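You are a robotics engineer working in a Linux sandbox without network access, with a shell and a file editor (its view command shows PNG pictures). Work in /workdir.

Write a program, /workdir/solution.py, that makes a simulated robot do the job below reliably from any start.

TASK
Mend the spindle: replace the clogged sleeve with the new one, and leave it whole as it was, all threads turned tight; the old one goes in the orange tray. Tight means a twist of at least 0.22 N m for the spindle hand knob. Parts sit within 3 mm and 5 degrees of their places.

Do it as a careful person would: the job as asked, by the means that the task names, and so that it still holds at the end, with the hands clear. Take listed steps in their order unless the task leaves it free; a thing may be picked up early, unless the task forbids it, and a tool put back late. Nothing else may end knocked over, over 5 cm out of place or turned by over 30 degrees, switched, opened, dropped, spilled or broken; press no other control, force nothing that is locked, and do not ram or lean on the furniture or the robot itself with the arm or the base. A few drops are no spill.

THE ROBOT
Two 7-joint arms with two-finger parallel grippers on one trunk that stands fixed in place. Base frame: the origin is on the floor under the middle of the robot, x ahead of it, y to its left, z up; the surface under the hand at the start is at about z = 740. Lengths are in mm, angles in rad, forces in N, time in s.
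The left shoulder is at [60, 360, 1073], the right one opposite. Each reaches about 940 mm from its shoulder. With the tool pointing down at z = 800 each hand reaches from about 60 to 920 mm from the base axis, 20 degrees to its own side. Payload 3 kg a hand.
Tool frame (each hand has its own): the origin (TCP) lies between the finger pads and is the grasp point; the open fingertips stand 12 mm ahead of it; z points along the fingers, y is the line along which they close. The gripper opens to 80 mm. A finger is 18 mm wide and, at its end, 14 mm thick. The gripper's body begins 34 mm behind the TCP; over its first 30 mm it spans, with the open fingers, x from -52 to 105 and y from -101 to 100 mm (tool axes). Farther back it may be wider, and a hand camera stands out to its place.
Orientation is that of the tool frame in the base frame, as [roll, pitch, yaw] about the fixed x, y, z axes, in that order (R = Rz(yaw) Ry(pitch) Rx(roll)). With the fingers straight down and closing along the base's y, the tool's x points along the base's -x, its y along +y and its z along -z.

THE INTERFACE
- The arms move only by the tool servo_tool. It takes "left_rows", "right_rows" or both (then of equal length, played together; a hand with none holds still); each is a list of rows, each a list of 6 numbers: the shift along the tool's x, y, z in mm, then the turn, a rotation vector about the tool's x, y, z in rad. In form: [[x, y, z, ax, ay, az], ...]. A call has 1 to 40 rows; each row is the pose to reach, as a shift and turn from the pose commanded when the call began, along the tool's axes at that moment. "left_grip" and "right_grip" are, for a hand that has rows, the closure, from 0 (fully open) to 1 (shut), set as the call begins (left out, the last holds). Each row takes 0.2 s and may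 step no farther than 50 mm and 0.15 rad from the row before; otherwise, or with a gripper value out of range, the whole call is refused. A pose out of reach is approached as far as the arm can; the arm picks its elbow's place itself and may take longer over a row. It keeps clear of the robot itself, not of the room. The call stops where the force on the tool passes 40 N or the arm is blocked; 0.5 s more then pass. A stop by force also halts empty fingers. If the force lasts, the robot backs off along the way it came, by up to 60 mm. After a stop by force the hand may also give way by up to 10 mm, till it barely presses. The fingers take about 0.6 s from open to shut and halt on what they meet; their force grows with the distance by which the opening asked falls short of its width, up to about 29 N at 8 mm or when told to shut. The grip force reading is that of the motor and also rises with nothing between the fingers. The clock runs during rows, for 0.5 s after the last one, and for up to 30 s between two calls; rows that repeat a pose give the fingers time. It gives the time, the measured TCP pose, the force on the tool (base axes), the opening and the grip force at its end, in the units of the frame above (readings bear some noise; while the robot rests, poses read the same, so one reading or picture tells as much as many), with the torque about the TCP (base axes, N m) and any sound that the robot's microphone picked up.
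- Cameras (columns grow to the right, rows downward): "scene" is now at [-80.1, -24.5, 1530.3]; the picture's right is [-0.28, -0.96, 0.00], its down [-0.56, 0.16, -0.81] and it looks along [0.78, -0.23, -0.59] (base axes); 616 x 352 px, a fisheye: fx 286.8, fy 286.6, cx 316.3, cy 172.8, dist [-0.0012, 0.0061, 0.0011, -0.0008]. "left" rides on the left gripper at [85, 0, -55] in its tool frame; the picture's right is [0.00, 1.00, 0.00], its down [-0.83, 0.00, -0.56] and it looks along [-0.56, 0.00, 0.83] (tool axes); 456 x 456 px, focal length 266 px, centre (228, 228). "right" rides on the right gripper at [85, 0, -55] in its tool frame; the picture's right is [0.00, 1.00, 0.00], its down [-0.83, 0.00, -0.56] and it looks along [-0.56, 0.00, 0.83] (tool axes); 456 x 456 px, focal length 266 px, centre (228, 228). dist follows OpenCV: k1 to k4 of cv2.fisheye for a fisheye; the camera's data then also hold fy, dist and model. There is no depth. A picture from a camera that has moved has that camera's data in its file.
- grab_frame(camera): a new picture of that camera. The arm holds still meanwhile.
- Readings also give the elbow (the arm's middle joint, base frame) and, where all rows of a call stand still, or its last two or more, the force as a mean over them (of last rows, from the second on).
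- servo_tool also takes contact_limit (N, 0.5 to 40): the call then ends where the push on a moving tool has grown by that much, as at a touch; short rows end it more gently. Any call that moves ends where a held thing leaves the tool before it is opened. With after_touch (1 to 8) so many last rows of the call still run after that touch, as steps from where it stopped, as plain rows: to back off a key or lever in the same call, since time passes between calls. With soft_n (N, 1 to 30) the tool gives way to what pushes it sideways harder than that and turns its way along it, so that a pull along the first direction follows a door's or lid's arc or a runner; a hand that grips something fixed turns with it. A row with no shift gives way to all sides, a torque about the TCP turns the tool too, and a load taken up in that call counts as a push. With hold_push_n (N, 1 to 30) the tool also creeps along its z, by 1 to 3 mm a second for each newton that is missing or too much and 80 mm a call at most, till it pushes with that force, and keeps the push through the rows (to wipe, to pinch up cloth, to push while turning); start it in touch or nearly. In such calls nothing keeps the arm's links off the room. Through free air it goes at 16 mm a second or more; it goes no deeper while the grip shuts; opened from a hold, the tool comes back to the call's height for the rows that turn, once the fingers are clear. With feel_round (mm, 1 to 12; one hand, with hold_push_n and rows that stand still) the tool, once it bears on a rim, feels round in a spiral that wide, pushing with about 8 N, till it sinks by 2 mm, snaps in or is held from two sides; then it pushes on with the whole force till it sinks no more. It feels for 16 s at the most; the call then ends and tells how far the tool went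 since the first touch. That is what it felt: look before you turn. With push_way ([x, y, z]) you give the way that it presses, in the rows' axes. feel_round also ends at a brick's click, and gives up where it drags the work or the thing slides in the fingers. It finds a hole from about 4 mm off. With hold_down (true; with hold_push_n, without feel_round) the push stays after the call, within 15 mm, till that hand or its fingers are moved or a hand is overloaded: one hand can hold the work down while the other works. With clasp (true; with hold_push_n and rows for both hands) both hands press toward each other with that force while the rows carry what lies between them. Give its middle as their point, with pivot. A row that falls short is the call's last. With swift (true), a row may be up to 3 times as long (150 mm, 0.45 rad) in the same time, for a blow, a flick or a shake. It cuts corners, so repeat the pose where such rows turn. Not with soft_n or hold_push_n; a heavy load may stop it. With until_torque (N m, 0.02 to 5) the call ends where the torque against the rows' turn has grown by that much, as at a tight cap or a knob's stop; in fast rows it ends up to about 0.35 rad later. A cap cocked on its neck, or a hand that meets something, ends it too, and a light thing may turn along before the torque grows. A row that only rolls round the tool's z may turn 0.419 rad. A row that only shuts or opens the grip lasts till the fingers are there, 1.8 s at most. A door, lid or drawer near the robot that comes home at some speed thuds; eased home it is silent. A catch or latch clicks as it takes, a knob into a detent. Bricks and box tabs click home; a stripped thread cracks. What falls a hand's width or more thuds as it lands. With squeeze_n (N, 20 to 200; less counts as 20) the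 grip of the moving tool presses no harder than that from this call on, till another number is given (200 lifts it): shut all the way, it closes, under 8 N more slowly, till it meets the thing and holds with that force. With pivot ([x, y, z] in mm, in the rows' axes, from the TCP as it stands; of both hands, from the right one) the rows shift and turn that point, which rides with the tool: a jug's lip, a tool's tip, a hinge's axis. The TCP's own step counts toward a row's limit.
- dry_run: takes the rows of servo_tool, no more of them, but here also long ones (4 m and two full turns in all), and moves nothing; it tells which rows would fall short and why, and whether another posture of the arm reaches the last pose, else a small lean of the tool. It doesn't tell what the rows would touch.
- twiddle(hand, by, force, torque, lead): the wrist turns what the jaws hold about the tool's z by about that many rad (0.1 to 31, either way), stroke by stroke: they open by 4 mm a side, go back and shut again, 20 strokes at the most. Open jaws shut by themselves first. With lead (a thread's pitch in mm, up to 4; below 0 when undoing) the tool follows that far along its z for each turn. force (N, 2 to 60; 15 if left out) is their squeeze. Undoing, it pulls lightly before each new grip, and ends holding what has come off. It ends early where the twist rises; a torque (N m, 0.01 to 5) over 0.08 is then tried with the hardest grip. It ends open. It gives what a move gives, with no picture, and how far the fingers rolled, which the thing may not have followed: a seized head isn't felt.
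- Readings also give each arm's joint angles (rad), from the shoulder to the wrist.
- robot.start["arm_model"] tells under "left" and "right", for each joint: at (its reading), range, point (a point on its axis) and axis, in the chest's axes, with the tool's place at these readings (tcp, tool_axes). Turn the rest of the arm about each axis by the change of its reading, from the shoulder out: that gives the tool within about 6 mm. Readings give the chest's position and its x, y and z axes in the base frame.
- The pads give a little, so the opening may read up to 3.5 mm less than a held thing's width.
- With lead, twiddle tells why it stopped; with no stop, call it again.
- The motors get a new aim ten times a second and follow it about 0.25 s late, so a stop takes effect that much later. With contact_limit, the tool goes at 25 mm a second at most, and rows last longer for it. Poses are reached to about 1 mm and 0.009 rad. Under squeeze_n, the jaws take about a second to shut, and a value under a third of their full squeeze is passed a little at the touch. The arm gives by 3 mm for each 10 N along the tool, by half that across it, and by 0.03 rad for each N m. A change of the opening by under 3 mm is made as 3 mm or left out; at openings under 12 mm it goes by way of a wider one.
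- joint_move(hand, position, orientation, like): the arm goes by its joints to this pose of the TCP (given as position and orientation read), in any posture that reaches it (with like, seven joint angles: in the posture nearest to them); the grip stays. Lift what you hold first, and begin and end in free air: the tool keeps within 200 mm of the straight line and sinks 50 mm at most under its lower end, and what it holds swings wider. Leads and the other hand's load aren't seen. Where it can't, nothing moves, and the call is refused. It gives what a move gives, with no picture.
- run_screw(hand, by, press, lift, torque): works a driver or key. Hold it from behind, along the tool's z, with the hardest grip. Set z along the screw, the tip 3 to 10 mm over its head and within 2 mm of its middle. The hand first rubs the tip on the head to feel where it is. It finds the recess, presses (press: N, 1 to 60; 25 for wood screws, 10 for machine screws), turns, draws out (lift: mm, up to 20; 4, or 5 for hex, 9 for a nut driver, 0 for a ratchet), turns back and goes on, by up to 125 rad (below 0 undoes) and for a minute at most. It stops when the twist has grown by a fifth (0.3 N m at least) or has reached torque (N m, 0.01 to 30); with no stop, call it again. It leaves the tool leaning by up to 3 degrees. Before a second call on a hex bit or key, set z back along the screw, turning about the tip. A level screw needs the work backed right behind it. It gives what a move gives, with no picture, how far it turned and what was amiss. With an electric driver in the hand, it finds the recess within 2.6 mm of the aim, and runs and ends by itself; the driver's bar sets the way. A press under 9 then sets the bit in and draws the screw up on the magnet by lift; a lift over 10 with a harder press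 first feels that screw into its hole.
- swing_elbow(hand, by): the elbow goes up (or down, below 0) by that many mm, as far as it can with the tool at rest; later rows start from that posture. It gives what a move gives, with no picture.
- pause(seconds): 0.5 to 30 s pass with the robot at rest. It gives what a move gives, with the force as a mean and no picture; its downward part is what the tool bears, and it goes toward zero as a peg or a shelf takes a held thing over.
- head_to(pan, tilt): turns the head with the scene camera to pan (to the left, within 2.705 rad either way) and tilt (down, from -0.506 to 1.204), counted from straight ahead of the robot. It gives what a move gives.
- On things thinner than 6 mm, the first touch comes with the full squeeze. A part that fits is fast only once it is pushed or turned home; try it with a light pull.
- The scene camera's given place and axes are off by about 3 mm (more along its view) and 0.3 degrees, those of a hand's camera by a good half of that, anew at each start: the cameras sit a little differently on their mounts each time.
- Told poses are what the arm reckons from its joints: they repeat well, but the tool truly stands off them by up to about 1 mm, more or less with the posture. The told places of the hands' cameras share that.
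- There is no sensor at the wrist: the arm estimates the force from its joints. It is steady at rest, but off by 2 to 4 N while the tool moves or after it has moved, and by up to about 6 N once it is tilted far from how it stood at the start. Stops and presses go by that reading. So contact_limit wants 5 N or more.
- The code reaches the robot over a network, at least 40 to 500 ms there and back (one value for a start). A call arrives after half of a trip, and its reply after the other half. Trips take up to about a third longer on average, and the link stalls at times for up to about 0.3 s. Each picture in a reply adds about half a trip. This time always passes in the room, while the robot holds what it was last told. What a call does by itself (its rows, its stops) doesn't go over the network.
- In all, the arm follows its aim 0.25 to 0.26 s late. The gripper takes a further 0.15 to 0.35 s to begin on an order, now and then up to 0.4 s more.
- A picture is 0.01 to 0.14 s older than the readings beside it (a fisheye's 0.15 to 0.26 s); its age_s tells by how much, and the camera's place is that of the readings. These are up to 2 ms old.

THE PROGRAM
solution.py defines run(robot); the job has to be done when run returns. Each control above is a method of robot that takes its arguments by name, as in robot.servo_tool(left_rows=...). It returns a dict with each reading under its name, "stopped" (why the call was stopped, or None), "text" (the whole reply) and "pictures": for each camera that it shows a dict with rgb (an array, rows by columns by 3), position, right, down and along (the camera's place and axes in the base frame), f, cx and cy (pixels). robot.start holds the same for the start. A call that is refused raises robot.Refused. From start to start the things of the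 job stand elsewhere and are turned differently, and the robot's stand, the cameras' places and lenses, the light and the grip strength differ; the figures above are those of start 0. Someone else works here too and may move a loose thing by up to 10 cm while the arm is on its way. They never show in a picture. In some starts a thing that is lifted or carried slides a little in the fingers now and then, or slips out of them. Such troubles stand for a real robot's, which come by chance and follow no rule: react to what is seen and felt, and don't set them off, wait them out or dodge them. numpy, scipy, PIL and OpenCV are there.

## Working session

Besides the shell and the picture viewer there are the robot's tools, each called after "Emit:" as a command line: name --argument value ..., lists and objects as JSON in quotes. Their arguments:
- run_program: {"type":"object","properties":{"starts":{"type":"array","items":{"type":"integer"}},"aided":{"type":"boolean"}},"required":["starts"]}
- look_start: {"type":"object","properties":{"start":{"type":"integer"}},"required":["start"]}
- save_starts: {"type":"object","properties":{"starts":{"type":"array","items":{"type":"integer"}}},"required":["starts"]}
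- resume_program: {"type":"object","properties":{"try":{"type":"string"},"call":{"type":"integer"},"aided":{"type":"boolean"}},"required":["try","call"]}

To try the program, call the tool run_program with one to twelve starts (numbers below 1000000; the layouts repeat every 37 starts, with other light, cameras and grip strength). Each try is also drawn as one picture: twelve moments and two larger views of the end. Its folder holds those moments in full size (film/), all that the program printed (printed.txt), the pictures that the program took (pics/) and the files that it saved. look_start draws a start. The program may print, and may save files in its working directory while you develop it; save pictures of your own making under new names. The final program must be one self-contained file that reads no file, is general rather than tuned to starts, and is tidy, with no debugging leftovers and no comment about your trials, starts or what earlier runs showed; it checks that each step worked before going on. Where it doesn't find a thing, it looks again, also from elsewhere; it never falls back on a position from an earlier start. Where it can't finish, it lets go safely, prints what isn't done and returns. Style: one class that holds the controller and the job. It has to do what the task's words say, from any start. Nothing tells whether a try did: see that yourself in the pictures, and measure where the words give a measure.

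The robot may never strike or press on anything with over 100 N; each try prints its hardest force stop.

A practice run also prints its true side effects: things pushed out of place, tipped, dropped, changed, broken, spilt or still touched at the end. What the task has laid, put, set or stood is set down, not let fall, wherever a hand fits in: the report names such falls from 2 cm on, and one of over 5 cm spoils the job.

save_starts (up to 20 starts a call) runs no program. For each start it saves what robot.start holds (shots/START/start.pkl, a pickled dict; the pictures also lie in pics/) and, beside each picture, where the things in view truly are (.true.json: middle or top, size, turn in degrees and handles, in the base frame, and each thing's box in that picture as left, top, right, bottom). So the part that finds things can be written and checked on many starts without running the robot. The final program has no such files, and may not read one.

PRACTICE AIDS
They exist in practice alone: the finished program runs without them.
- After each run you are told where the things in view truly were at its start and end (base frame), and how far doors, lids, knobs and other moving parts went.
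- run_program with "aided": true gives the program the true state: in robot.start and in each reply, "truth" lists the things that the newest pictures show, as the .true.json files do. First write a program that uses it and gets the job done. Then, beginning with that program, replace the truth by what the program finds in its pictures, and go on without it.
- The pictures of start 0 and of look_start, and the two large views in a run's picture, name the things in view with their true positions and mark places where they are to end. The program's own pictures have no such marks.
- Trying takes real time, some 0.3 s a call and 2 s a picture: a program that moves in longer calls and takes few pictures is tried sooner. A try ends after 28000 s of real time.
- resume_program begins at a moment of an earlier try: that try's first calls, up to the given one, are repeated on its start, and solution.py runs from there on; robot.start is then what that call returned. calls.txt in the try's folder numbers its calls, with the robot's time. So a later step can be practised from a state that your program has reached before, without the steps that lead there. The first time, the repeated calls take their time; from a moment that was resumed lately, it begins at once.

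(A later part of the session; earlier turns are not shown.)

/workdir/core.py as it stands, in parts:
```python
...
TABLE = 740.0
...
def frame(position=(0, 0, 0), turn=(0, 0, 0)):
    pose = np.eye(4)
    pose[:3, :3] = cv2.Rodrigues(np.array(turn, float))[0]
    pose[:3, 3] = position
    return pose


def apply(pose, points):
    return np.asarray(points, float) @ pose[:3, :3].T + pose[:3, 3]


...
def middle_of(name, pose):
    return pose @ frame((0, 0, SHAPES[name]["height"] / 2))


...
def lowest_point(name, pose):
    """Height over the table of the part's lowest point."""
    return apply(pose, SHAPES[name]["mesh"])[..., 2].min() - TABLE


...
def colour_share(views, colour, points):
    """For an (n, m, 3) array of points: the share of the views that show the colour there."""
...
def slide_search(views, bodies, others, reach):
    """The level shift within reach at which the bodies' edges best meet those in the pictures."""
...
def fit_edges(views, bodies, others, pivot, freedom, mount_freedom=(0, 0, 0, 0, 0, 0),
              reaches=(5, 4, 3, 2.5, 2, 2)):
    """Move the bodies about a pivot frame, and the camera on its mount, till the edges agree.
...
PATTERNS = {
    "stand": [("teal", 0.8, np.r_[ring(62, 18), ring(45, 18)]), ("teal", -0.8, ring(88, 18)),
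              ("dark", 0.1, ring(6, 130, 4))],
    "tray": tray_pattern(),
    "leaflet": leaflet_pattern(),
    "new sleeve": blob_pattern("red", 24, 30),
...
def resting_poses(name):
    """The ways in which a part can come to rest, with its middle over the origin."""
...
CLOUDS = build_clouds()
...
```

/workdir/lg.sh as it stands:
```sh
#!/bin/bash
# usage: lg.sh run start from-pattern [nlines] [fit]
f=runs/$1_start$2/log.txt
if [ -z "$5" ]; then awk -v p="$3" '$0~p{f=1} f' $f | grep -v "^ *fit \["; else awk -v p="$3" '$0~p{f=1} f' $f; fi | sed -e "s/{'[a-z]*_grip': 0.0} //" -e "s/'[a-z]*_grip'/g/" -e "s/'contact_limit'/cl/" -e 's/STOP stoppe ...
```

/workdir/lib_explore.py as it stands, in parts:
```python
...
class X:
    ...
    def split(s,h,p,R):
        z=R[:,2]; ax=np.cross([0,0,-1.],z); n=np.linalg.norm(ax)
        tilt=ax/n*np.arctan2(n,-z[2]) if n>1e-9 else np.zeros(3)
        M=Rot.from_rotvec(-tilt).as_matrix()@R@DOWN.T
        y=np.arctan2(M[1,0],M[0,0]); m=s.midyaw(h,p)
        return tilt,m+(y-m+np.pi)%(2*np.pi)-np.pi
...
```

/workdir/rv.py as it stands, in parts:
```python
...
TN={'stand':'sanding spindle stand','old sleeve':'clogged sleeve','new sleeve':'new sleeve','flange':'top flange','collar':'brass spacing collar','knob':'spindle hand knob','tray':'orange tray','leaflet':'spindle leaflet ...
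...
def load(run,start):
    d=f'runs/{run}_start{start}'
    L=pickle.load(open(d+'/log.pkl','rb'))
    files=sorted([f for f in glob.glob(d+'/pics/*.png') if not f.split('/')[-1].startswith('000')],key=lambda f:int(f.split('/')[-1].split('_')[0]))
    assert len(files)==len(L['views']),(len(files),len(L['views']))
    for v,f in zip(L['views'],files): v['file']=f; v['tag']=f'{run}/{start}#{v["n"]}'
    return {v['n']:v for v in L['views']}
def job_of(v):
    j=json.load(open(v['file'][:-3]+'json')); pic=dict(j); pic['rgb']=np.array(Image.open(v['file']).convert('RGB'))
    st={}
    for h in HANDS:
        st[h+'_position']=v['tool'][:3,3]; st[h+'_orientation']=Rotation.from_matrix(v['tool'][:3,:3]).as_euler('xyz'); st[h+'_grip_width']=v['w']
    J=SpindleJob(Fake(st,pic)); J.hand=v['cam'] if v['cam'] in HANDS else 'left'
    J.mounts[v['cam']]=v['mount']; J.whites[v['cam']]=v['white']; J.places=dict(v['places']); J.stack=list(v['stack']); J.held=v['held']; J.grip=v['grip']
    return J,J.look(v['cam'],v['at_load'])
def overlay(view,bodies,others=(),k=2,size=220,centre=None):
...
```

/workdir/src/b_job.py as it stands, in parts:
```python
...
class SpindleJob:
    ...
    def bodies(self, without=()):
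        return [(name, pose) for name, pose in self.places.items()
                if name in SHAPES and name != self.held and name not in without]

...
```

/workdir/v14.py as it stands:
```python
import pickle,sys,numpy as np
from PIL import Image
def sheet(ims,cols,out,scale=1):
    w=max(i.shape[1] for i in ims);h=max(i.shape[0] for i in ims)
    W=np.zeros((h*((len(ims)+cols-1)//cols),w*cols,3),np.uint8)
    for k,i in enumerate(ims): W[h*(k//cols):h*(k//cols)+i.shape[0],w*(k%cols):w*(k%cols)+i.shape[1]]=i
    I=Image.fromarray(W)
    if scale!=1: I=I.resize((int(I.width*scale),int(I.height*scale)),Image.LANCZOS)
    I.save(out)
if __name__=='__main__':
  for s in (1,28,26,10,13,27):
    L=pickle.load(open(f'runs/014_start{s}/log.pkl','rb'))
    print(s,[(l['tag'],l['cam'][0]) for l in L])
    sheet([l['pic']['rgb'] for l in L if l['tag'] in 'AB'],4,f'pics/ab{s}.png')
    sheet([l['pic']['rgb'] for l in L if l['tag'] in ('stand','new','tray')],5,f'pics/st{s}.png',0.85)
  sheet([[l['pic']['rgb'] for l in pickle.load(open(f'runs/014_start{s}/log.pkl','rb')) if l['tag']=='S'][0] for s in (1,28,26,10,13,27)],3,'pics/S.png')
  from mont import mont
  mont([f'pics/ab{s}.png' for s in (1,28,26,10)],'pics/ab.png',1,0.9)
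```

Emit:
run_program --starts '[146,148,150,151,152,153,154,155,156,157,158,159]' --aided true

```text
start 146: the program ran to its end; ended at 591 s after 413 calls; force stops 0; side effects: none; picture: runs/035_start146/film.png
truly, at the start (base frame, mm): sanding spindle stand middle [693.0, 62.0, 800.0], turned 151.0 degrees; new sleeve middle [646.0, -187.0, 778.0], turned 160.0 degrees; top flange middle [693.0, 62.0, 827.0], turned 151.0 degrees; brass spacing collar middle [693.0, 62.0, 842.0], turned 151.0 degrees; spindle hand knob middle [693.0, 62.0, 863.0], turned 151.0 degrees; clogged sleeve middle [693.0, 62.0, 791.0], turned 151.0 degrees; scrap tray top [765.0, 326.0, 744.0], turned 77.0 degrees; spindle leaflet middle [432.0, 180.0, 873.0], turned 92.0 degrees; sleeve board middle [696.0, -185.0, 745.0], turned 86.0 degrees; blue cloth middle [377.0, 508.0, 759.0], its own corners [[423.0, 461.0, 741.0], [466.0, 532.0, 759.0], [284.0, 551.0, 741.0], [287.0, 407.0, 741.0]], 27% lying open; orange tray middle [765.0, 326.0, 757.0], turned 77.0 degrees
truly, at the end (base frame, mm): sanding spindle stand middle [691.0, 63.0, 800.0], turned 151.0 degrees; new sleeve middle [691.0, 63.0, 791.0], turned -21.0 degrees; top flange middle [692.0, 62.0, 827.0], turned 166.0 degrees; spindle hand knob middle [691.0, 63.0, 863.0], turned -39.0 degrees; clogged sleeve middle [771.0, 325.0, 771.0], turned 161.0 degrees; scrap tray top [765.0, 326.0, 744.0], turned 77.0 degrees; blue cloth middle [377.0, 508.0, 759.0], its own corners [[423.0, 461.0, 741.0], [466.0, 532.0, 759.0], [284.0, 551.0, 741.0], [287.0, 407.0, 741.0]], 27% lying open
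The new sleeve is on, the knob is tight and the old sleeve is in the tray.
cpu 15

start 148: the program ran to its end; ended at 87 s after 47 calls; force stops 0; side effects: none; picture: runs/035_start148/film.png
truly, at the start (base frame, mm): sanding spindle stand middle [764.0, 162.0, 800.0], turned 68.0 degrees; new sleeve middle [631.0, -197.0, 773.0], turned 127.0 degrees; top flange middle [764.0, 162.0, 827.0], turned 68.0 degrees; brass spacing collar middle [764.0, 162.0, 842.0], turned 68.0 degrees; spindle hand knob middle [764.0, 162.0, 863.0], turned 68.0 degrees; clogged sleeve middle [764.0, 162.0, 791.0], turned 68.0 degrees; scrap tray top [762.0, 412.0, 744.0], turned 118.0 degrees; spindle leaflet middle [429.0, 5.0, 873.0], turned 78.0 degrees; blue cloth middle [377.0, 558.0, 759.0], its own corners [[423.0, 511.0, 741.0], [466.0, 582.0, 759.0], [284.0, 601.0, 741.0], [287.0, 457.0, 741.0]], 27% lying open; sleeve board middle [700.0, -140.0, 745.0], turned 90.0 degrees
truly, at the end (base frame, mm): sanding spindle stand middle [764.0, 162.0, 800.0], turned 68.0 degrees; new sleeve middle [631.0, -197.0, 773.0], turned 127.0 degrees; top flange middle [764.0, 162.0, 827.0], turned 68.0 degrees; brass spacing collar middle [764.0, 162.0, 842.0], turned 68.0 degrees; spindle hand knob middle [764.0, 162.0, 863.0], turned 68.0 degrees; clogged sleeve middle [764.0, 162.0, 791.0], turned 68.0 degrees; scrap tray top [762.0, 412.0, 744.0], turned 118.0 degrees; blue cloth middle [377.0, 558.0, 759.0], its own corners [[423.0, 511.0, 741.0], [466.0, 582.0, 759.0], [284.0, 601.0, 741.0], [287.0, 457.0, 741.0]], 27% lying open
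Stopping: the arm fell short. Not done: remove knob, remove collar, remove flange, scrap old sleeve, mount new sleeve, mount flange, mount collar, fasten knob, confirm scrapped old sleeve
cpu 2

start 150: the program ran to its end; ended at 626 s after 437 calls; force stops 0; side effects: none; picture: runs/035_start150/film.png
truly, at the start (base frame, mm): sanding spindle stand middle [592.0, -48.0, 800.0], turned -140.0 degrees; new sleeve middle [674.0, 287.0, 773.0], turned 124.0 degrees; top flange middle [592.0, -48.0, 827.0], turned -140.0 degrees; brass spacing collar middle [592.0, -48.0, 842.0], turned -140.0 degrees; spindle hand knob middle [592.0, -48.0, 863.0], turned -140.0 degrees; clogged sleeve middle [592.0, -48.0, 791.0], turned -140.0 degrees; scrap tray top [604.0, -359.0, 744.0], turned -75.0 degrees; orange tray middle [604.0, -359.0, 757.0], turned -75.0 degrees; sleeve board middle [600.0, 240.0, 745.0], turned -90.0 degrees; spindle leaflet middle [833.0, -135.0, 873.0], turned -87.0 degrees
truly, at the end (base frame, mm): sanding spindle stand middle [592.0, -48.0, 800.0], turned -140.0 degrees; new sleeve middle [592.0, -48.0, 791.0], turned 109.0 degrees; top flange middle [592.0, -48.0, 827.0], turned -118.0 degrees; spindle hand knob middle [592.0, -48.0, 863.0], turned 52.0 degrees; clogged sleeve middle [611.0, -355.0, 771.0], turned -165.0 degrees; scrap tray top [604.0, -359.0, 744.0], turned -75.0 degrees
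The new sleeve is on, the knob is tight and the old sleeve is in the tray.
cpu 15

start 151: the program ran to its end; ended at 715 s after 448 calls; force stops 0; side effects: none; picture: runs/035_start151/film.png
truly, at the start (base frame, mm): sanding spindle stand middle [755.0, -24.0, 800.0], turned -105.0 degrees; new sleeve middle [814.0, 298.0, 778.0], turned -93.0 degrees; top flange middle [755.0, -24.0, 827.0], turned -105.0 degrees; brass spacing collar middle [755.0, -24.0, 842.0], turned -105.0 degrees; spindle hand knob middle [755.0, -24.0, 863.0], turned -105.0 degrees; clogged sleeve middle [755.0, -24.0, 791.0], turned -105.0 degrees; scrap tray top [671.0, -301.0, 744.0], turned -62.0 degrees; orange tray middle [671.0, -301.0, 757.0], turned -62.0 degrees; sleeve board middle [761.0, 266.0, 745.0], turned -89.0 degrees
truly, at the end (base frame, mm): sanding spindle stand middle [755.0, -24.0, 800.0], turned -105.0 degrees; new sleeve middle [755.0, -23.0, 791.0], turned -78.0 degrees; top flange middle [755.0, -23.0, 827.0], turned -120.0 degrees; spindle hand knob middle [755.0, -24.0, 863.0], turned 107.0 degrees; clogged sleeve middle [670.0, -301.0, 771.0], turned 170.0 degrees; scrap tray top [671.0, -302.0, 744.0], turned -62.0 degrees
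The new sleeve is on, the knob is tight and the old sleeve is in the tray.
cpu 15

start 152: the program ran to its end; ended at 702 s after 443 calls; force stops 0; side effects: none; picture: runs/035_start152/film.png
truly, at the start (base frame, mm): sanding spindle stand middle [469.0, 86.0, 800.0], turned -94.0 degrees; new sleeve middle [672.0, 217.0, 774.0], turned 95.0 degrees; top flange middle [469.0, 86.0, 827.0], turned -94.0 degrees; brass spacing collar middle [469.0, 86.0, 842.0], turned -94.0 degrees; spindle hand knob middle [469.0, 86.0, 863.0], turned -94.0 degrees; clogged sleeve middle [469.0, 86.0, 791.0], turned -94.0 degrees; scrap tray top [572.0, -333.0, 744.0], turned -119.0 degrees; sleeve board middle [600.0, 240.0, 745.0], turned -90.0 degrees; spindle leaflet middle [825.0, -139.0, 873.0], turned -95.0 degrees; orange tray middle [572.0, -333.0, 757.0], turned -119.0 degrees
truly, at the end (base frame, mm): sanding spindle stand middle [469.0, 86.0, 800.0], turned -94.0 degrees; new sleeve middle [469.0, 87.0, 791.0], turned 123.0 degrees; top flange middle [469.0, 87.0, 827.0], turned -103.0 degrees; brass spacing collar middle [469.0, 87.0, 842.0], turned -103.0 degrees; spindle hand knob middle [469.0, 86.0, 863.0], turned 82.0 degrees; clogged sleeve middle [570.0, -330.0, 771.0], turned 120.0 degrees; scrap tray top [572.0, -333.0, 744.0], turned -119.0 degrees
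Trouble: the collar left the fingers.
Trouble: the knob left the fingers.
The new sleeve is on, the knob is tight and the old sleeve is in the tray.
cpu 17

start 153: the program ran to its end; ended at 332 s after 211 calls; force stops 0; side effects: none; picture: runs/035_start153/film.png
truly, at the start (base frame, mm): sanding spindle stand middle [747.0, -111.0, 800.0], turned 50.0 degrees; new sleeve middle [654.0, -353.0, 774.0], turned 102.0 degrees; top flange middle [747.0, -111.0, 827.0], turned 50.0 degrees; brass spacing collar middle [747.0, -111.0, 842.0], turned 50.0 degrees; spindle hand knob middle [747.0, -111.0, 863.0], turned 50.0 degrees; clogged sleeve middle [747.0, -111.0, 791.0], turned 50.0 degrees; scrap tray top [762.0, 301.0, 744.0], turned 68.0 degrees; orange tray middle [762.0, 301.0, 757.0], turned 68.0 degrees; spindle leaflet middle [452.0, -44.0, 873.0], turned 97.0 degrees; sleeve board middle [700.0, -290.0, 745.0], turned 90.0 degrees; blue cloth middle [377.0, 408.0, 759.0], its own corners [[423.0, 361.0, 741.0], [466.0, 432.0, 759.0], [284.0, 451.0, 741.0], [287.0, 307.0, 741.0]], 27% lying open
truly, at the end (base frame, mm): sanding spindle stand middle [747.0, -111.0, 800.0], turned 50.0 degrees; new sleeve middle [654.0, -353.0, 774.0], turned 102.0 degrees; top flange middle [747.0, -111.0, 827.0], turned 50.0 degrees; brass spacing collar middle [669.0, -167.0, 751.0], turned -3.0 degrees; spindle hand knob middle [669.0, 10.0, 753.0], turned 0.0 degrees; clogged sleeve middle [747.0, -111.0, 791.0], turned 50.0 degrees; scrap tray top [762.0, 301.0, 744.0], turned 68.0 degrees; blue cloth middle [377.0, 408.0, 759.0], its own corners [[423.0, 361.0, 741.0], [466.0, 432.0, 759.0], [284.0, 451.0, 741.0], [287.0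, 307.0, 741.0]], 27% lying open
Trouble: the collar left the fingers.
Stopping: the collar was not found. Not done: remove collar, remove flange, scrap old sleeve, mount new sleeve, mount flange, mount collar, fasten knob, confirm scrapped old sleeve
cpu 10

start 154: the program ran to its end; ended at 749 s after 479 calls; force stops 0; side effects: none; picture: runs/035_start154/film.png
truly, at the start (base frame, mm): sanding spindle stand middle [738.0, 3.0, 800.0], turned 61.0 degrees; new sleeve middle [657.0, -317.0, 778.0], turned 172.0 degrees; top flange middle [738.0, 3.0, 827.0], turned 61.0 degrees; brass spacing collar middle [738.0, 3.0, 842.0], turned 61.0 degrees; spindle hand knob middle [738.0, 3.0, 863.0], turned 61.0 degrees; clogged sleeve middle [738.0, 3.0, 791.0], turned 61.0 degrees; scrap tray top [707.0, 256.0, 744.0], turned 103.0 degrees; spindle leaflet middle [464.0, -189.0, 873.0], turned 86.0 degrees; sleeve board middle [700.0, -340.0, 745.0], turned 90.0 degrees; orange tray middle [707.0, 256.0, 757.0], turned 103.0 degrees; blue cloth middle [377.0, 358.0, 759.0], its own corners [[423.0, 311.0, 741.0], [466.0, 382.0, 759.0], [284.0, 401.0, 741.0], [287.0, 257.0, 741.0]], 27% lying open
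truly, at the end (base frame, mm): sanding spindle stand middle [737.0, 3.0, 800.0], turned 60.0 degrees; new sleeve middle [737.0, 3.0, 791.0], turned -44.0 degrees; top flange middle [737.0, 3.0, 827.0], turned 59.0 degrees; spindle hand knob middle [737.0, 3.0, 863.0], turned -94.0 degrees; clogged sleeve middle [709.0, 260.0, 771.0], turned -105.0 degrees; scrap tray top [707.0, 256.0, 744.0], turned 103.0 degrees; blue cloth middle [377.0, 358.0, 759.0], its own corners [[423.0, 311.0, 741.0], [466.0, 382.0, 759.0], [284.0, 401.0, 741.0], [287.0, 257.0, 741.0]], 27% lying open
Trouble: the new sleeve left the fingers.
Trouble: the new sleeve left the fingers.
Trouble: the collar left the fingers.
The new sleeve is on, the knob is tight and the old sleeve is in the tray.
cpu 22

start 155: the program ran to its end; ended at 543 s after 388 calls; force stops 0; side effects: none; picture: runs/035_start155/film.png
truly, at the start (base frame, mm): sanding spindle stand middle [752.0, 110.0, 800.0], turned 89.0 degrees; new sleeve middle [620.0, -122.0, 775.0], turned 16.0 degrees; top flange middle [752.0, 110.0, 827.0], turned 89.0 degrees; brass spacing collar middle [752.0, 110.0, 842.0], turned 89.0 degrees; spindle hand knob middle [752.0, 110.0, 863.0], turned 89.0 degrees; clogged sleeve middle [752.0, 110.0, 791.0], turned 89.0 degrees; scrap tray top [720.0, 431.0, 744.0], turned 84.0 degrees; spindle leaflet middle [479.0, 218.0, 873.0], turned 87.0 degrees; sleeve board middle [689.0, -110.0, 745.0], turned 95.0 degrees
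truly, at the end (base frame, mm): sanding spindle stand middle [752.0, 110.0, 800.0], turned 88.0 degrees; new sleeve middle [752.0, 110.0, 791.0], turned -105.0 degrees; top flange middle [752.0, 110.0, 827.0], turned 97.0 degrees; spindle hand knob middle [752.0, 110.0, 863.0], turned -90.0 degrees; clogged sleeve middle [710.0, 430.0, 771.0], turned 170.0 degrees; scrap tray top [720.0, 431.0, 744.0], turned 84.0 degrees; blue cloth middle [377.0, 558.0, 759.0], its own corners [[423.0, 511.0, 741.0], [466.0, 582.0, 759.0], [284.0, 601.0, 741.0], [287.0, 457.0, 741.0]], 27% lying open
The new sleeve is on, the knob is tight and the old sleeve is in the tray.
cpu 15

start 156: the program ran to its end; ended at 754 s after 410 calls; force stops 0; side effects: none; picture: runs/035_start156/film.png
truly, at the start (base frame, mm): sanding spindle stand middle [703.0, 72.0, 800.0], turned 74.0 degrees; new sleeve middle [677.0, -170.0, 778.0], turned 89.0 degrees; top flange middle [703.0, 72.0, 827.0], turned 74.0 degrees; brass spacing collar middle [703.0, 72.0, 842.0], turned 74.0 degrees; spindle hand knob middle [703.0, 72.0, 863.0], turned 74.0 degrees; clogged sleeve middle [703.0, 72.0, 791.0], turned 74.0 degrees; scrap tray top [701.0, 329.0, 744.0], turned 114.0 degrees; orange tray middle [701.0, 329.0, 757.0], turned 114.0 degrees; spindle leaflet middle [436.0, 147.0, 873.0], turned 102.0 degrees; blue cloth middle [377.0, 508.0, 759.0], its own corners [[423.0, 461.0, 741.0], [466.0, 532.0, 759.0], [284.0, 551.0, 741.0], [287.0, 407.0, 741.0]], 27% lying open; sleeve board middle [677.0, -170.0, 745.0], turned 89.0 degrees
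truly, at the end (base frame, mm): sanding spindle stand middle [702.0, 72.0, 800.0], turned 73.0 degrees; new sleeve middle [702.0, 72.0, 791.0], turned -77.0 degrees; top flange middle [702.0, 72.0, 827.0], turned 82.0 degrees; spindle hand knob middle [702.0, 72.0, 863.0], turned -95.0 degrees; clogged sleeve middle [706.0, 331.0, 771.0], turned 115.0 degrees; scrap tray top [701.0, 329.0, 744.0], turned 114.0 degrees; blue cloth middle [377.0, 508.0, 759.0], its own corners [[423.0, 461.0, 741.0], [466.0, 532.0, 759.0], [284.0, 551.0, 741.0], [287.0, 407.0, 741.0]], 27% lying open
The new sleeve is on, the knob is tight and the old sleeve is in the tray.
cpu 14

start 157: the program ran to its end; ended at 672 s after 408 calls; force stops 0; side effects: none; picture: runs/035_start157/film.png
truly, at the start (base frame, mm): sanding spindle stand middle [701.0, -59.0, 800.0], turned 102.0 degrees; new sleeve middle [637.0, -312.0, 773.0], turned 103.0 degrees; top flange middle [701.0, -59.0, 827.0], turned 102.0 degrees; brass spacing collar middle [701.0, -59.0, 842.0], turned 102.0 degrees; spindle hand knob middle [701.0, -59.0, 863.0], turned 102.0 degrees; clogged sleeve middle [701.0, -59.0, 791.0], turned 102.0 degrees; scrap tray top [720.0, 268.0, 744.0], turned 97.0 degrees; spindle leaflet middle [432.0, -87.0, 873.0], turned 83.0 degrees; orange tray middle [720.0, 268.0, 757.0], turned 97.0 degrees; sleeve board middle [700.0, -240.0, 745.0], turned 90.0 degrees
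truly, at the end (base frame, mm): sanding spindle stand middle [701.0, -59.0, 800.0], turned 102.0 degrees; new sleeve middle [701.0, -60.0, 791.0], turned 162.0 degrees; top flange middle [701.0, -60.0, 827.0], turned -166.0 degrees; spindle hand knob middle [701.0, -59.0, 863.0], turned -75.0 degrees; clogged sleeve middle [720.0, 264.0, 771.0], turned -50.0 degrees; scrap tray top [720.0, 268.0, 744.0], turned 97.0 degrees; blue cloth middle [377.0, 458.0, 759.0], its own corners [[423.0, 411.0, 741.0], [466.0, 482.0, 759.0], [284.0, 501.0, 741.0], [287.0, 357.0, 741.0]], 27% lying open
The new sleeve is on, the knob is tight and the old sleeve is in the tray.
cpu 15

start 158: the program ran to its end; ended at 671 s after 421 calls; force stops 0; side effects: none; picture: runs/035_start158/film.png
truly, at the start (base frame, mm): sanding spindle stand middle [465.0, -10.0, 800.0], turned -131.0 degrees; new sleeve middle [673.0, 268.0, 774.0], turned 37.0 degrees; top flange middle [465.0, -10.0, 827.0], turned -131.0 degrees; brass spacing collar middle [465.0, -10.0, 842.0], turned -131.0 degrees; spindle hand knob middle [465.0, -10.0, 863.0], turned -131.0 degrees; clogged sleeve middle [465.0, -10.0, 791.0], turned -131.0 degrees; scrap tray top [557.0, -356.0, 744.0], turned -120.0 degrees; sleeve board middle [606.0, 224.0, 745.0], turned -92.0 degrees; orange tray middle [557.0, -356.0, 757.0], turned -120.0 degrees; spindle leaflet middle [865.0, 26.0, 873.0], turned -78.0 degrees
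truly, at the end (base frame, mm): sanding spindle stand middle [465.0, -10.0, 800.0], turned -131.0 degrees; new sleeve middle [466.0, -10.0, 791.0], turned -39.0 degrees; top flange middle [466.0, -10.0, 827.0], turned -112.0 degrees; brass spacing collar middle [466.0, -10.0, 842.0], turned -120.0 degrees; spindle hand knob middle [465.0, -10.0, 863.0], turned 66.0 degrees; clogged sleeve middle [557.0, -360.0, 771.0], turned -155.0 degrees; scrap tray top [557.0, -356.0, 744.0], turned -120.0 degrees
The new sleeve is on, the knob is tight and the old sleeve is in the tray.
cpu 14

start 159: the program ran to its end; ended at 629 s after 416 calls; force stops 0; side effects: none; picture: runs/035_start159/film.png
truly, at the start (base frame, mm): sanding spindle stand middle [744.0, -112.0, 800.0], turned 62.0 degrees; new sleeve middle [654.0, -319.0, 778.0], turned 121.0 degrees; top flange middle [744.0, -112.0, 827.0], turned 62.0 degrees; brass spacing collar middle [744.0, -112.0, 842.0], turned 62.0 degrees; spindle hand knob middle [744.0, -112.0, 863.0], turned 62.0 degrees; clogged sleeve middle [744.0, -112.0, 791.0], turned 62.0 degrees; scrap tray top [735.0, 266.0, 744.0], turned 78.0 degrees; orange tray middle [735.0, 266.0, 757.0], turned 78.0 degrees; spindle leaflet middle [439.0, 29.0, 873.0], turned 96.0 degrees; sleeve board middle [700.0, -290.0, 745.0], turned 90.0 degrees
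truly, at the end (base frame, mm): sanding spindle stand middle [744.0, -112.0, 800.0], turned 62.0 degrees; new sleeve middle [744.0, -112.0, 791.0], turned -179.0 degrees; top flange middle [744.0, -112.0, 827.0], turned 82.0 degrees; brass spacing collar middle [744.0, -112.0, 842.0], turned 133.0 degrees; spindle hand knob middle [744.0, -112.0, 863.0], turned -73.0 degrees; clogged sleeve middle [733.0, 264.0, 771.0], turned -111.0 degrees; scrap tray top [735.0, 266.0, 744.0], turned 78.0 degrees; blue cloth middle [377.0, 408.0, 759.0], its own corners [[423.0, 361.0, 741.0], [466.0, 432.0, 759.0], [284.0, 451.0, 741.0], [287.0, 307.0, 741.0]], 27% lying open
The new sleeve is on, the knob is tight and the old sleeve is in the tray.
cpu 16
```

```bash
cd /workdir && tail -42 runs/035_start148/log.txt | sed 's/^ *//' | grep -v "^fit" | cut -c1-330; echo ------; W=170 ./lg.sh 035 153 "left the fingers" 400 fit | grep -v -E "^(#[0-9]* t|> travel|< views_of|> views_of|. view_spindle)" | head -70
```

```text
< view_spindle view
> view_spindle 190 -0.80 
> travel T[764.7 161.6 930. ][ 0.  0. -1.] 
#31 t58 l 20r {'left_grip': 0.0} [764.6, 162.3, 930.0] tw -0.40 F [0.0, 0.5, 0.7] Tz -0.05 w 80.1 0.0  
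#32 t60 l 3r {'left_grip': 0.0} [764.6, 161.7, 930.3] tw -0.81 F [0.1, 0.9, 0.5] Tz -0.05 w 80.1 0.1  
#33 look left  stand e[ 0.7 -0.4  0. ] tilt0 yaw68.0; new sleeve e[-401.    12.    -5.5] tilt14 yaw127.0;
< view_spindle view
> view_spindle 190 -2.30 
> travel T[764.7 161.6 930. ][ 0.  0. -1.] 
#34 t63 l 12r {'left_grip': 0.0} [764.7, 162.6, 929.9] tw -2.30 F [1.2, 1.5, 0.9] Tz -0.14 w 80.1 0.1  
#35 look left  stand e[ 0.7 -0.4  0. ] tilt0 yaw68.0; new sleeve e[-401.    12.    -5.5] tilt14 yaw127.0;
< view_spindle view
> view_spindle 162 -2.30 
> travel T[764.7 161.6 902. ][ 0.  0. -1.] 
#36 t65 l swing_elbow {'hand': 'left', 'by': 31.915043759395985} [764.6, 161.8, 930.0] tw -2.30 F [0.1, 0.4, 1.2] Tz -0.06 w 80.1 0.0  
#37 t66 l 1r {'left_grip': 0.0} [765.0, 161.9, 902.9] tw -2.30 F [0.4, 0.4, 0.7] Tz -0.06 w 80.1 0.1  
#38 look left  stand e[ 0.7 -0.4  0. ] tilt0 yaw68.0; new sleeve e[-401.    12.    -5.5] tilt14 yaw127.0;
< view_spindle view
> view_spindle 162 0.80 
> travel T[764.7 161.6 902. ][ 0.  0. -1.] 
#39 t71 l 20r {'left_grip': 0.0} [765.1, 162.0, 901.9] tw 0.40 F [0.0, 0.2, 0.0] Tz 0.02 w 80.1 0.0  
#40 t72 l 3r {'left_grip': 0.0} [765.1, 161.8, 902.2] tw 0.80 F [0.7, 1.1, -0.5] Tz -0.02 w 80.1 0.0  
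#41 look left  stand e[ 0.7 -0.4  0. ] tilt0 yaw68.0; new sleeve e[-401.    12.    -5.5] tilt14 yaw127.0;
< view_spindle view
> fit_mount (view,view,view,view) 
< fit_mount True
> search_part new sleeve 
> locate new sleeve [ 230.  -185.   767.5] 
> views_of [ 230.  -185.   767.5] 
> travel T[ 230. -230.  910.][ 0.  0. -1.] 
#42 t74 l 4r {'left_grip': 0.0} [764.3, 162.8, 1051.6] tw 0.80 F [0.7, 0.9, -0.6] Tz -0.07 w 80.1 0.1  
#43 t79 l 17r {'left_grip': 0.0} [229.7, -229.3, 1051.3] tw 2.07 F [0.4, 1.6, -1.1] Tz -0.02 w 80.1 0.1  
#44 t80 l 4r {'left_grip': 0.0} [229.7, -230.5, 1047.4] tw 2.07 F [0.1, 0.8, 0.0] Tz -0.02 w 80.1 0.0  left hand out of reach, approached as far as the arm can: row 1 (row 1: the arm would meet the other arm; short by 31.0 mm and 0.0 rad)
! travel RuntimeError('the arm fell short')
! views_of RuntimeError('the arm fell short')
! locate RuntimeError('the arm fell short')
! search_part RuntimeError('the arm fell short')
> leave 
#45 t80 l 1r {'left_grip': 0.0} [229.7, -230.4, 1047.4] tw 2.07 F [0.1, 1.2, -0.3] Tz 0.0 w 80.1 0.0  
#46 t82 l 4r  [229.9, -229.9, 1130.3] tw 2.07 F [0.3, -0.2, -0.9] Tz 0.01 w 80.1 0.0  
#47 t87 l 23r  [396.8, 541.5, 1131.4] tw 0.29 F [-0.2, 0.3, 0.4] Tz 0.0 w 80.1 0.1  
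------
! travel RuntimeError('the collar left the fingers')
! put_aside RuntimeError('the collar left the fingers')
! remove RuntimeError('the collar left the fingers')
> recover collar 
> back_off 
> find_spindle collar 
#154 look right  stand e[-0.9  0.6  0. ] tilt0 yaw50.0; new sleeve e[-0.4  0.6 -0.1] tilt17 yaw102.0; collar e[77.1 56.6 90.4] tilt90 yaw-3.0;
fit ['stand', 'old sleeve', 'flange'] q 0.73 [ 0.5  -0.11  0.    0.    0.   -0.  ] 
< sight_spindle 0.51
< find_spindle view
> sight_mounted collar view {'anywhere': True}
fit ['collar'] q 0.30 [-0.16 -0.58 -0.52  0.    0.   -0.  ] 
> search_part collar 
> locate collar [ 660.08 -190.07  904.5 ] 
#156 look right  stand e[-0.5  1.   0. ] tilt0 yaw50.0; new sleeve e[-0.4  0.6 -0.1] tilt17 yaw102.0;
#158 look right  stand e[-0.5  1.   0. ] tilt0 yaw50.0; new sleeve e[-0.4  0.6 -0.1] tilt17 yaw102.0;
fit ['collar'] q 0.37 [ 3.13  2.53 -5.09 14.03  5.94 -0.  ] 
fit ['collar'] q 0.40 [ 2.62  3.05 -5.47  0.37 -1.4   0.  ] 
fit ['collar'] q 0.39 [-0.74 -0.26 -5.72  6.07  4.76  0.  ] 
fit ['collar'] q 0.37 [ 1.   -1.57 -0.08 -5.06 -7.1   0.  ] 
fit ['collar'] q 0.33 [ 1.83  0.06 -1.28  3.94 -9.03  0.  ] 
fit ['collar'] q 0.40 [ 0.23  2.86 -5.88 -2.17 -3.57  0.  ] 
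< locate False
#160 look right  stand e[-0.5  1.   0. ] tilt0 yaw50.0; new sleeve e[-0.4  0.6 -0.1] tilt17 yaw102.0;
#162 look right  stand e[-0.5  1.   0. ] tilt0 yaw50.0; new sleeve e[-0.4  0.6 -0.1] tilt17 yaw102.0;
> likely_places collar (view,view) 3 arr 
< likely_places [1 holds]
> locate collar [ 665. -165.  740.] 
#164 look right  stand e[-0.5  1.   0. ] tilt0 yaw50.0; new sleeve e[-0.4  0.6 -0.1] tilt17 yaw102.0;
#166 look right  stand e[-0.5  1.   0. ] tilt0 yaw50.0; new sleeve e[-0.4  0.6 -0.1] tilt17 yaw102.0;
fit ['collar'] q 0.57 [ 3.4  -0.83  1.54  1.65 -2.43  0.  ] 
fit ['collar'] q 0.37 [ 2.76  0.73 -1.27 -3.51 -3.65 -0.  ] 
fit ['collar'] q 0.35 [-0.02  0.31  0.38  0.85 -7.59  0.  ] 
fit ['collar'] q 0.33 [ 0.    0.79 -4.72 -4.5  -4.18  0.  ] 
fit ['collar'] q 0.37 [ 2.49  1.36 -3.23 -0.58  6.4   0.  ] 
fit ['collar'] q 0.38 [ 0.86  0.76 -2.52 -8.21 -2.65  0.  ] 
< locate False
> survey ((600,200,0.00),(640,200,3.14)) 
#168 look right  stand e[-0.5  1.   0. ] tilt0 yaw50.0; new sleeve e[-0.4  0.6 -0.1] tilt17 yaw102.0;
#171 look right  stand e[-0.5  1.   0. ] tilt0 yaw50.0; new sleeve e[-0.4  0.6 -0.1] tilt17 yaw102.0;
#175 look left  stand e[-0.5  1.   0. ] tilt0 yaw50.0; new sleeve e[-0.4  0.6 -0.1] tilt17 yaw102.0;
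#178 look left  stand e[-0.5  1.   0. ] tilt0 yaw50.0; new sleeve e[-0.4  0.6 -0.1] tilt17 yaw102.0;
#182 look scene  stand e[-0.5  1.   0. ] tilt0 yaw50.0; new sleeve e[-0.4  0.6 -0.1] tilt17 yaw102.0;
< survey (view,view,view,view)
> likely_places collar (view,view,view,view) 3 
< likely_places [2 holds]
> locate collar [755. 325. 740.] 
#184 look left  stand e[-0.5  1.   0. ] tilt0 yaw50.0; new sleeve e[-0.4  0.6 -0.1] tilt17 yaw102.0;
#186 look left  stand e[-0.5  1.   0. ] tilt0 yaw50.0; new sleeve e[-0.4  0.6 -0.1] tilt17 yaw102.0;
fit ['collar'] q 0.32 [ 9.52 -0.14  3.7  21.32  7.87  0.  ] 
fit ['collar'] q 0.36 [ 8.32 -3.37  3.32  7.23  8.29 -0.  ] 
fit ['collar'] q 0.09 [ 0.09  1.04 -2.08  2.41 -3.03  0.  ] 
fit ['collar'] q 0.10 [ 3.41  1.35 -3.43  0.57  1.12  0.  ] 
fit ['collar'] q 0.09 [-0.82  0.34 -2.53 -2.79 -0.02  0.  ] 
fit ['collar'] q 0.09 [ 1.88  0.16 -2.37 -5.8   3.01  0.  ] 
< locate False
> survey ((700,60,-1.30),(560,430,0.30),(520,60,-2.60)) 
#188 look left  stand e[-0.5  1.   0. ] tilt0 yaw50.0; new sleeve e[-0.4  0.6 -0.1] tilt17 yaw102.0;
#190 look left  stand e[-0.5  1.   0. ] tilt0 yaw50.0; new sleeve e[-0.4  0.6 -0.1] tilt17 yaw102.0;
#193 look left  stand e[-0.5  1.   0. ] tilt0 yaw50.0; new sleeve e[-0.4  0.6 -0.1] tilt17 yaw102.0;
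#196 look right  stand e[-0.5  1.   0. ] tilt0 yaw50.0; new sleeve e[-0.4  0.6 -0.1] tilt17 yaw102.0;
#198 look right  stand e[-0.5  1.   0. ] tilt0 yaw50.0; new sleeve e[-0.4  0.6 -0.1] tilt17 yaw102.0;
#201 look right  stand e[-0.5  1.   0. ] tilt0 yaw50.0; new sleeve e[-0.4  0.6 -0.1] tilt17 yaw102.0;
#204 look scene  stand e[-0.5  1.   0. ] tilt0 yaw50.0; new sleeve e[-0.4  0.6 -0.1] tilt17 yaw102.0;
< survey (view,view,view,view)
> likely_places collar (view,view,view,view) 3 
< likely_places [3 holds]
> locate collar [315. 245. 740.] 
#206 look right  stand e[-0.5  1.   0. ] tilt0 yaw50.0; new sleeve e[-0.4  0.6 -0.1] tilt17 yaw102.0;
#208 look right  stand e[-0.5  1.   0. ] tilt0 yaw50.0; new sleeve e[-0.4  0.6 -0.1] tilt17 yaw102.0;
```

```bash
cd /workdir && cat > t38.py <<'E'
from rv import *
V=load('035',153); ims=[]
J,a=job_of(V[164]); b=job_of(V[166])[1]; views=[a,b]
print(V[164]['truth'].get(TN['collar']), J.mounts['right'][:3,3], a['pose'][:3,3], V[164]['white'])
J.views_of=lambda p:views; J.main='right'
name='collar'; others=J.bodies([name]); point=np.array([665,-165,740.]); trials=[]
for rest in resting_poses(name):
    pose=frame((*point[:2],TABLE))@rest
    score,shift=slide_search(views,[(name,pose)],others,22); trials.append((score,shift@pose))
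for sc,pose in sorted(trials,key=lambda t:-t[0])[:6]:
    q,m,_=fit_edges(views,[(name,pose)],others,middle_of(name,pose),(6,6,6,.2,.2,0)); P=m@pose
    print('%.2f %.2f'%(sc,q),middle_of(name,P)[:3,3],P[:3,2],'floor %.1f'%lowest_point(name,P),[round(float(colour_share([v],'brass',apply(P,CLOUDS[name])[None])[0].mean()),2) for v in views])
    if not ims: ims=[overlay(v,[(name,P)],others,k=4,size=100) for v in views]
ims+=[cv2.resize(v['image'].clip(0,255).astype(np.uint8),(400,400)) for v in views]
sheet(ims,4,'pics/o.png',1)
E
python t38.py
```

```text
{'name': 'brass spacing collar', 'centre': [669.0, -167.0, 751.0], 'size': [22.0, 22.0, 15.0], 'yaw': -3.0, 'tilt': 90, 'foot_top_z': [736.0, 766.0]} [ 0.45 -1.62  0.11] [ 636.37 -256.99  963.8 ] [241.36 227.09 202.67]
0.47 0.57 [ 668.15 -165.78  747.4 ] [0.03 1.   0.04] floor -3.7 [0.93, 0.88]
0.46 0.37 [ 667.1  -168.38  752.35] [ 0.22 -0.13  0.97] floor 2.5 [0.79, 0.8]
0.45 0.35 [ 667.46 -168.76  754.76] [-0.14 -0.11  0.98] floor 5.6 [0.76, 0.8]
0.45 0.33 [ 668.48 -163.05  742.68] [-0.07  0.08  0.99] floor -5.8 [0.82, 0.78]
0.44 0.37 [ 665.23 -163.64  750.57] [0.41 0.01 0.91] floor -0.6 [0.72, 0.74]
0.44 0.38 [ 668.07 -167.36  751.73] [ 0.14 -0.26  0.96] floor 1.5 [0.78, 0.79]
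```

View /workdir/pics/o.png

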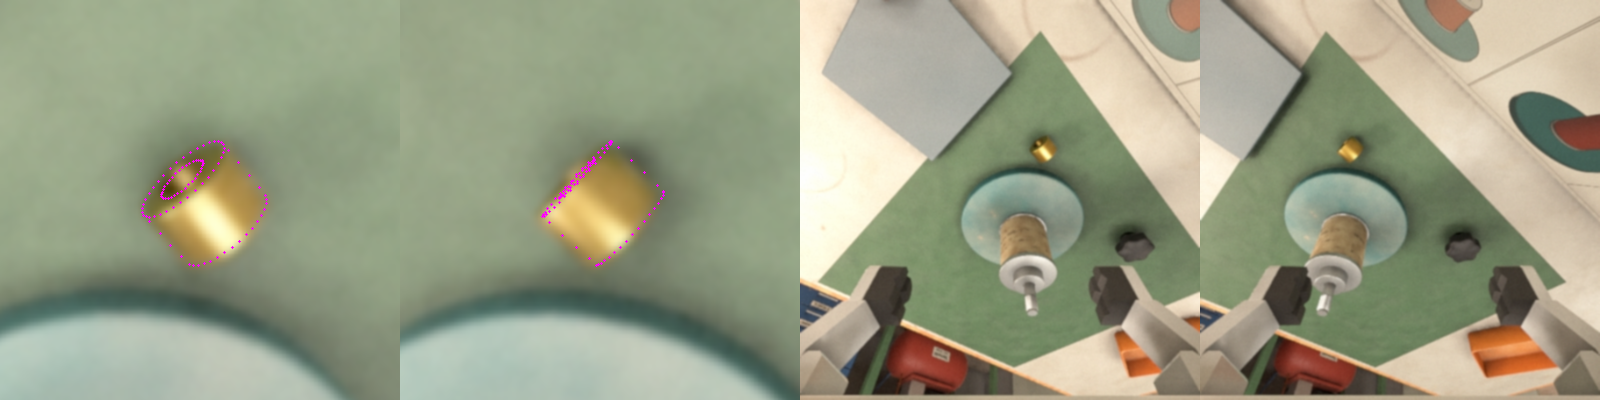

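```bash
cd /workdir && cat > t39.py <<'E'
from rv import *
import re,os
from multiprocessing import Pool
def cases():
    out=[]
    for f in sorted(glob.glob('runs/02[1-8]_start*/log.txt')+glob.glob('runs/03[0-9]_start*/log.txt')):
        run,start=re.search(r'runs/(\d+)_start(\d+)',f).groups(); cur=None
        for l in open(f):
            s=l.strip()
            m=re.match(r'> locate (\D+?) \[([^]]*)\]',s)
            if m: cur=[run,start,m.group(1),[float(x) for x in m.group(2).split()],[]]
            elif cur and re.match(r'#\d+ look',s): cur[4].append(int(s.split()[0][1:]))
            elif cur and s.startswith('< locate'): out.append(cur+[s.endswith('True')]); cur=None
    return out
def work(c):
    run,start,name,point,ns,ok=c
    try: V=load(run,start)
    except Exception: return None
    ns=ns[:2]; J,a=job_of(V[ns[0]]); views=[a,job_of(V[ns[1]])[1]]; others=J.bodies([name]); trials=[]; T=None
    for n in sorted(V,key=lambda n:abs(n-ns[1]-0.4))[:6]:
        if T is None and n>=ns[0]: T=V[n]['truth'].get(TN[name])
    for rest in resting_poses(name):
        pose=frame((*point[:2],TABLE))@rest
        score,shift=slide_search(views,[(name,pose)],others,22); trials.append((score,shift@pose))
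    fits=[]
    for sc,pose in sorted(trials,key=lambda t:-t[0])[:6]:
        q,m,_=fit_edges(views,[(name,pose)],others,middle_of(name,pose),(6,6,6,.2,.2,.3*(name=='knob'))); P=m@pose; fl=lowest_point(name,P)
        fits.append((q-0.04*max(0,-2-fl,fl-16),q,fl,P))
    s,q,fl,P=max(fits,key=lambda f:f[0]); col=[float(colour_share([v],PATTERNS[name][0][0],apply(P,CLOUDS[name])[None])[0].mean()) for v in views]
    err=np.linalg.norm(middle_of(name,P)[:3,3]-T['centre']) if T else 999; tl=np.degrees(np.arccos(P[2,2]))
    dt=abs(tl-T.get('tilt',0)) if T else 999
    if T and name in('collar','old sleeve','new sleeve'): dt=min(dt,abs(180-tl-T.get('tilt',0)))
    return (name,run,start,ns[0],ok,s,q,fl,max(col),min(col),err,dt)
if __name__=='__main__':
    C=cases(); print(len(C))
    with Pool(2) as p: R=[r for r in p.map(work,C,4) if r]
    pickle.dump(R,open('loc.pkl','wb'))
E
OMP_NUM_THREADS=1 timeout 570 python t39.py; python - <<'E'
import pickle,numpy as np
R=pickle.load(open('/workdir/loc.pkl','rb'))
for n in('collar','knob','flange','new sleeve','old sleeve'):
    good=[r for r in R if r[0]==n and r[10]<7 and r[11]<15]; bad=[r for r in R if r[0]==n and not(r[10]<7 and r[11]<15)]
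    f=lambda r:'(%.2f %.2f f%.0f c%.2f%s)'%(r[5],r[6],r[7],r[8],' e%.0f t%.0f %s/%s#%d'%(r[10],r[11],*r[1:4]) if not(r[10]<7 and r[11]<15) and r[5]>0.42 else '')
    print(n,len(good),len(bad)); print('  good',*map(f,sorted(good,key=lambda r:r[5])[:6]),'mincol %.2f'%min(r[8] for r in good),'floors',np.percentile([r[7] for r in good],[0,5,50]).round(1)); print('  bad',*map(f,sorted(bad,key=lambda r:-r[5])[:7]))
E
```

```text
239
collar 9 17
  good (0.50 0.57 f-4 c0.93) (0.69 0.69 f-1 c0.70) (0.70 0.70 f-2 c0.80) (0.73 0.73 f-1 c0.60) (0.73 0.73 f-2 c0.38) (0.74 0.74 f-1 c0.88) mincol 0.38 floors [-3.7 -3.  -1.3]
  bad (0.83 0.83 f-1 c0.81 e999 t999 024/2#165) (0.82 0.82 f-0 c0.80 e999 t999 025/2#174) (0.73 0.73 f-1 c0.47 e999 t999 024/103#167) (0.70 0.70 f-2 c0.71 e999 t999 024/73#160) (0.69 0.69 f-0 c0.77 e999 t999 025/113#165) (0.67 0.67 f-1 c0.44 e999 t999 024/103#175) (0.41 0.41 f-2 c0.80)
knob 45 7
  good (0.56 0.59 f-3 c0.81) (0.59 0.59 f1 c0.95) (0.63 0.63 f1 c0.66) (0.63 0.63 f1 c0.66) (0.64 0.64 f2 c0.66) (0.64 0.64 f1 c0.66) mincol 0.66 floors [-2.7 -1.1  0. ]
  bad (0.61 0.61 f4 c0.02 e264 t132 023/117#139) (0.28 0.28 f-2 c0.08) (0.22 0.26 f-3 c0.00) (0.19 0.31 f-5 c0.00) (0.11 0.11 f2 c0.26) (0.11 0.11 f11 c0.01) (0.11 0.11 f2 c0.00)
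flange 5 9
  good (0.61 0.61 f-1 c0.51) (0.71 0.71 f1 c0.17) (0.75 0.75 f-1 c0.70) (0.75 0.75 f-1 c0.82) (0.76 0.76 f-1 c0.66) mincol 0.17 floors [-1.1 -1.  -0.5]
  bad (0.77 0.77 f0 c0.83 e999 t999 025/2#208) (0.68 0.68 f9 c0.84 e999 t999 025/113#392) (0.66 0.66 f1 c0.50 e999 t999 025/113#202) (0.65 0.65 f-0 c0.68 e999 t999 025/113#439) (0.21 0.21 f-1 c0.81) (0.17 0.17 f2 c0.43) (0.13 0.13 f-1 c0.54)
new sleeve 84 15
  good (0.63 0.63 f-1 c0.89) (0.66 0.66 f-2 c0.87) (0.68 0.77 f-4 c0.52) (0.69 0.69 f-2 c0.33) (0.69 0.69 f-1 c0.91) (0.69 0.69 f1 c0.14) mincol 0.14 floors [-4.8 -4.3  0.1]
  bad (0.84 0.84 f1 c0.35 e999 t999 025/2#292) (0.77 0.81 f-3 c0.85 e999 t999 025/113#256) (0.77 0.77 f0 c0.32 e999 t999 025/113#291) (0.77 0.77 f-1 c0.87 e999 t999 025/2#255) (0.37 0.37 f1 c0.22) (0.31 0.31 f4 c0.00) (0.28 0.28 f1 c0.00)
old sleeve 47 1
  good (0.40 0.46 f-3 c0.46) (0.50 0.50 f0 c0.55) (0.67 0.67 f5 c0.18) (0.70 0.70 f3 c0.18) (0.72 0.79 f-4 c0.58) (0.73 0.73 f3 c0.20) mincol 0.02 floors [-3.7  0.6  4.1]
  bad (0.14 0.14 f1 c0.20)
```

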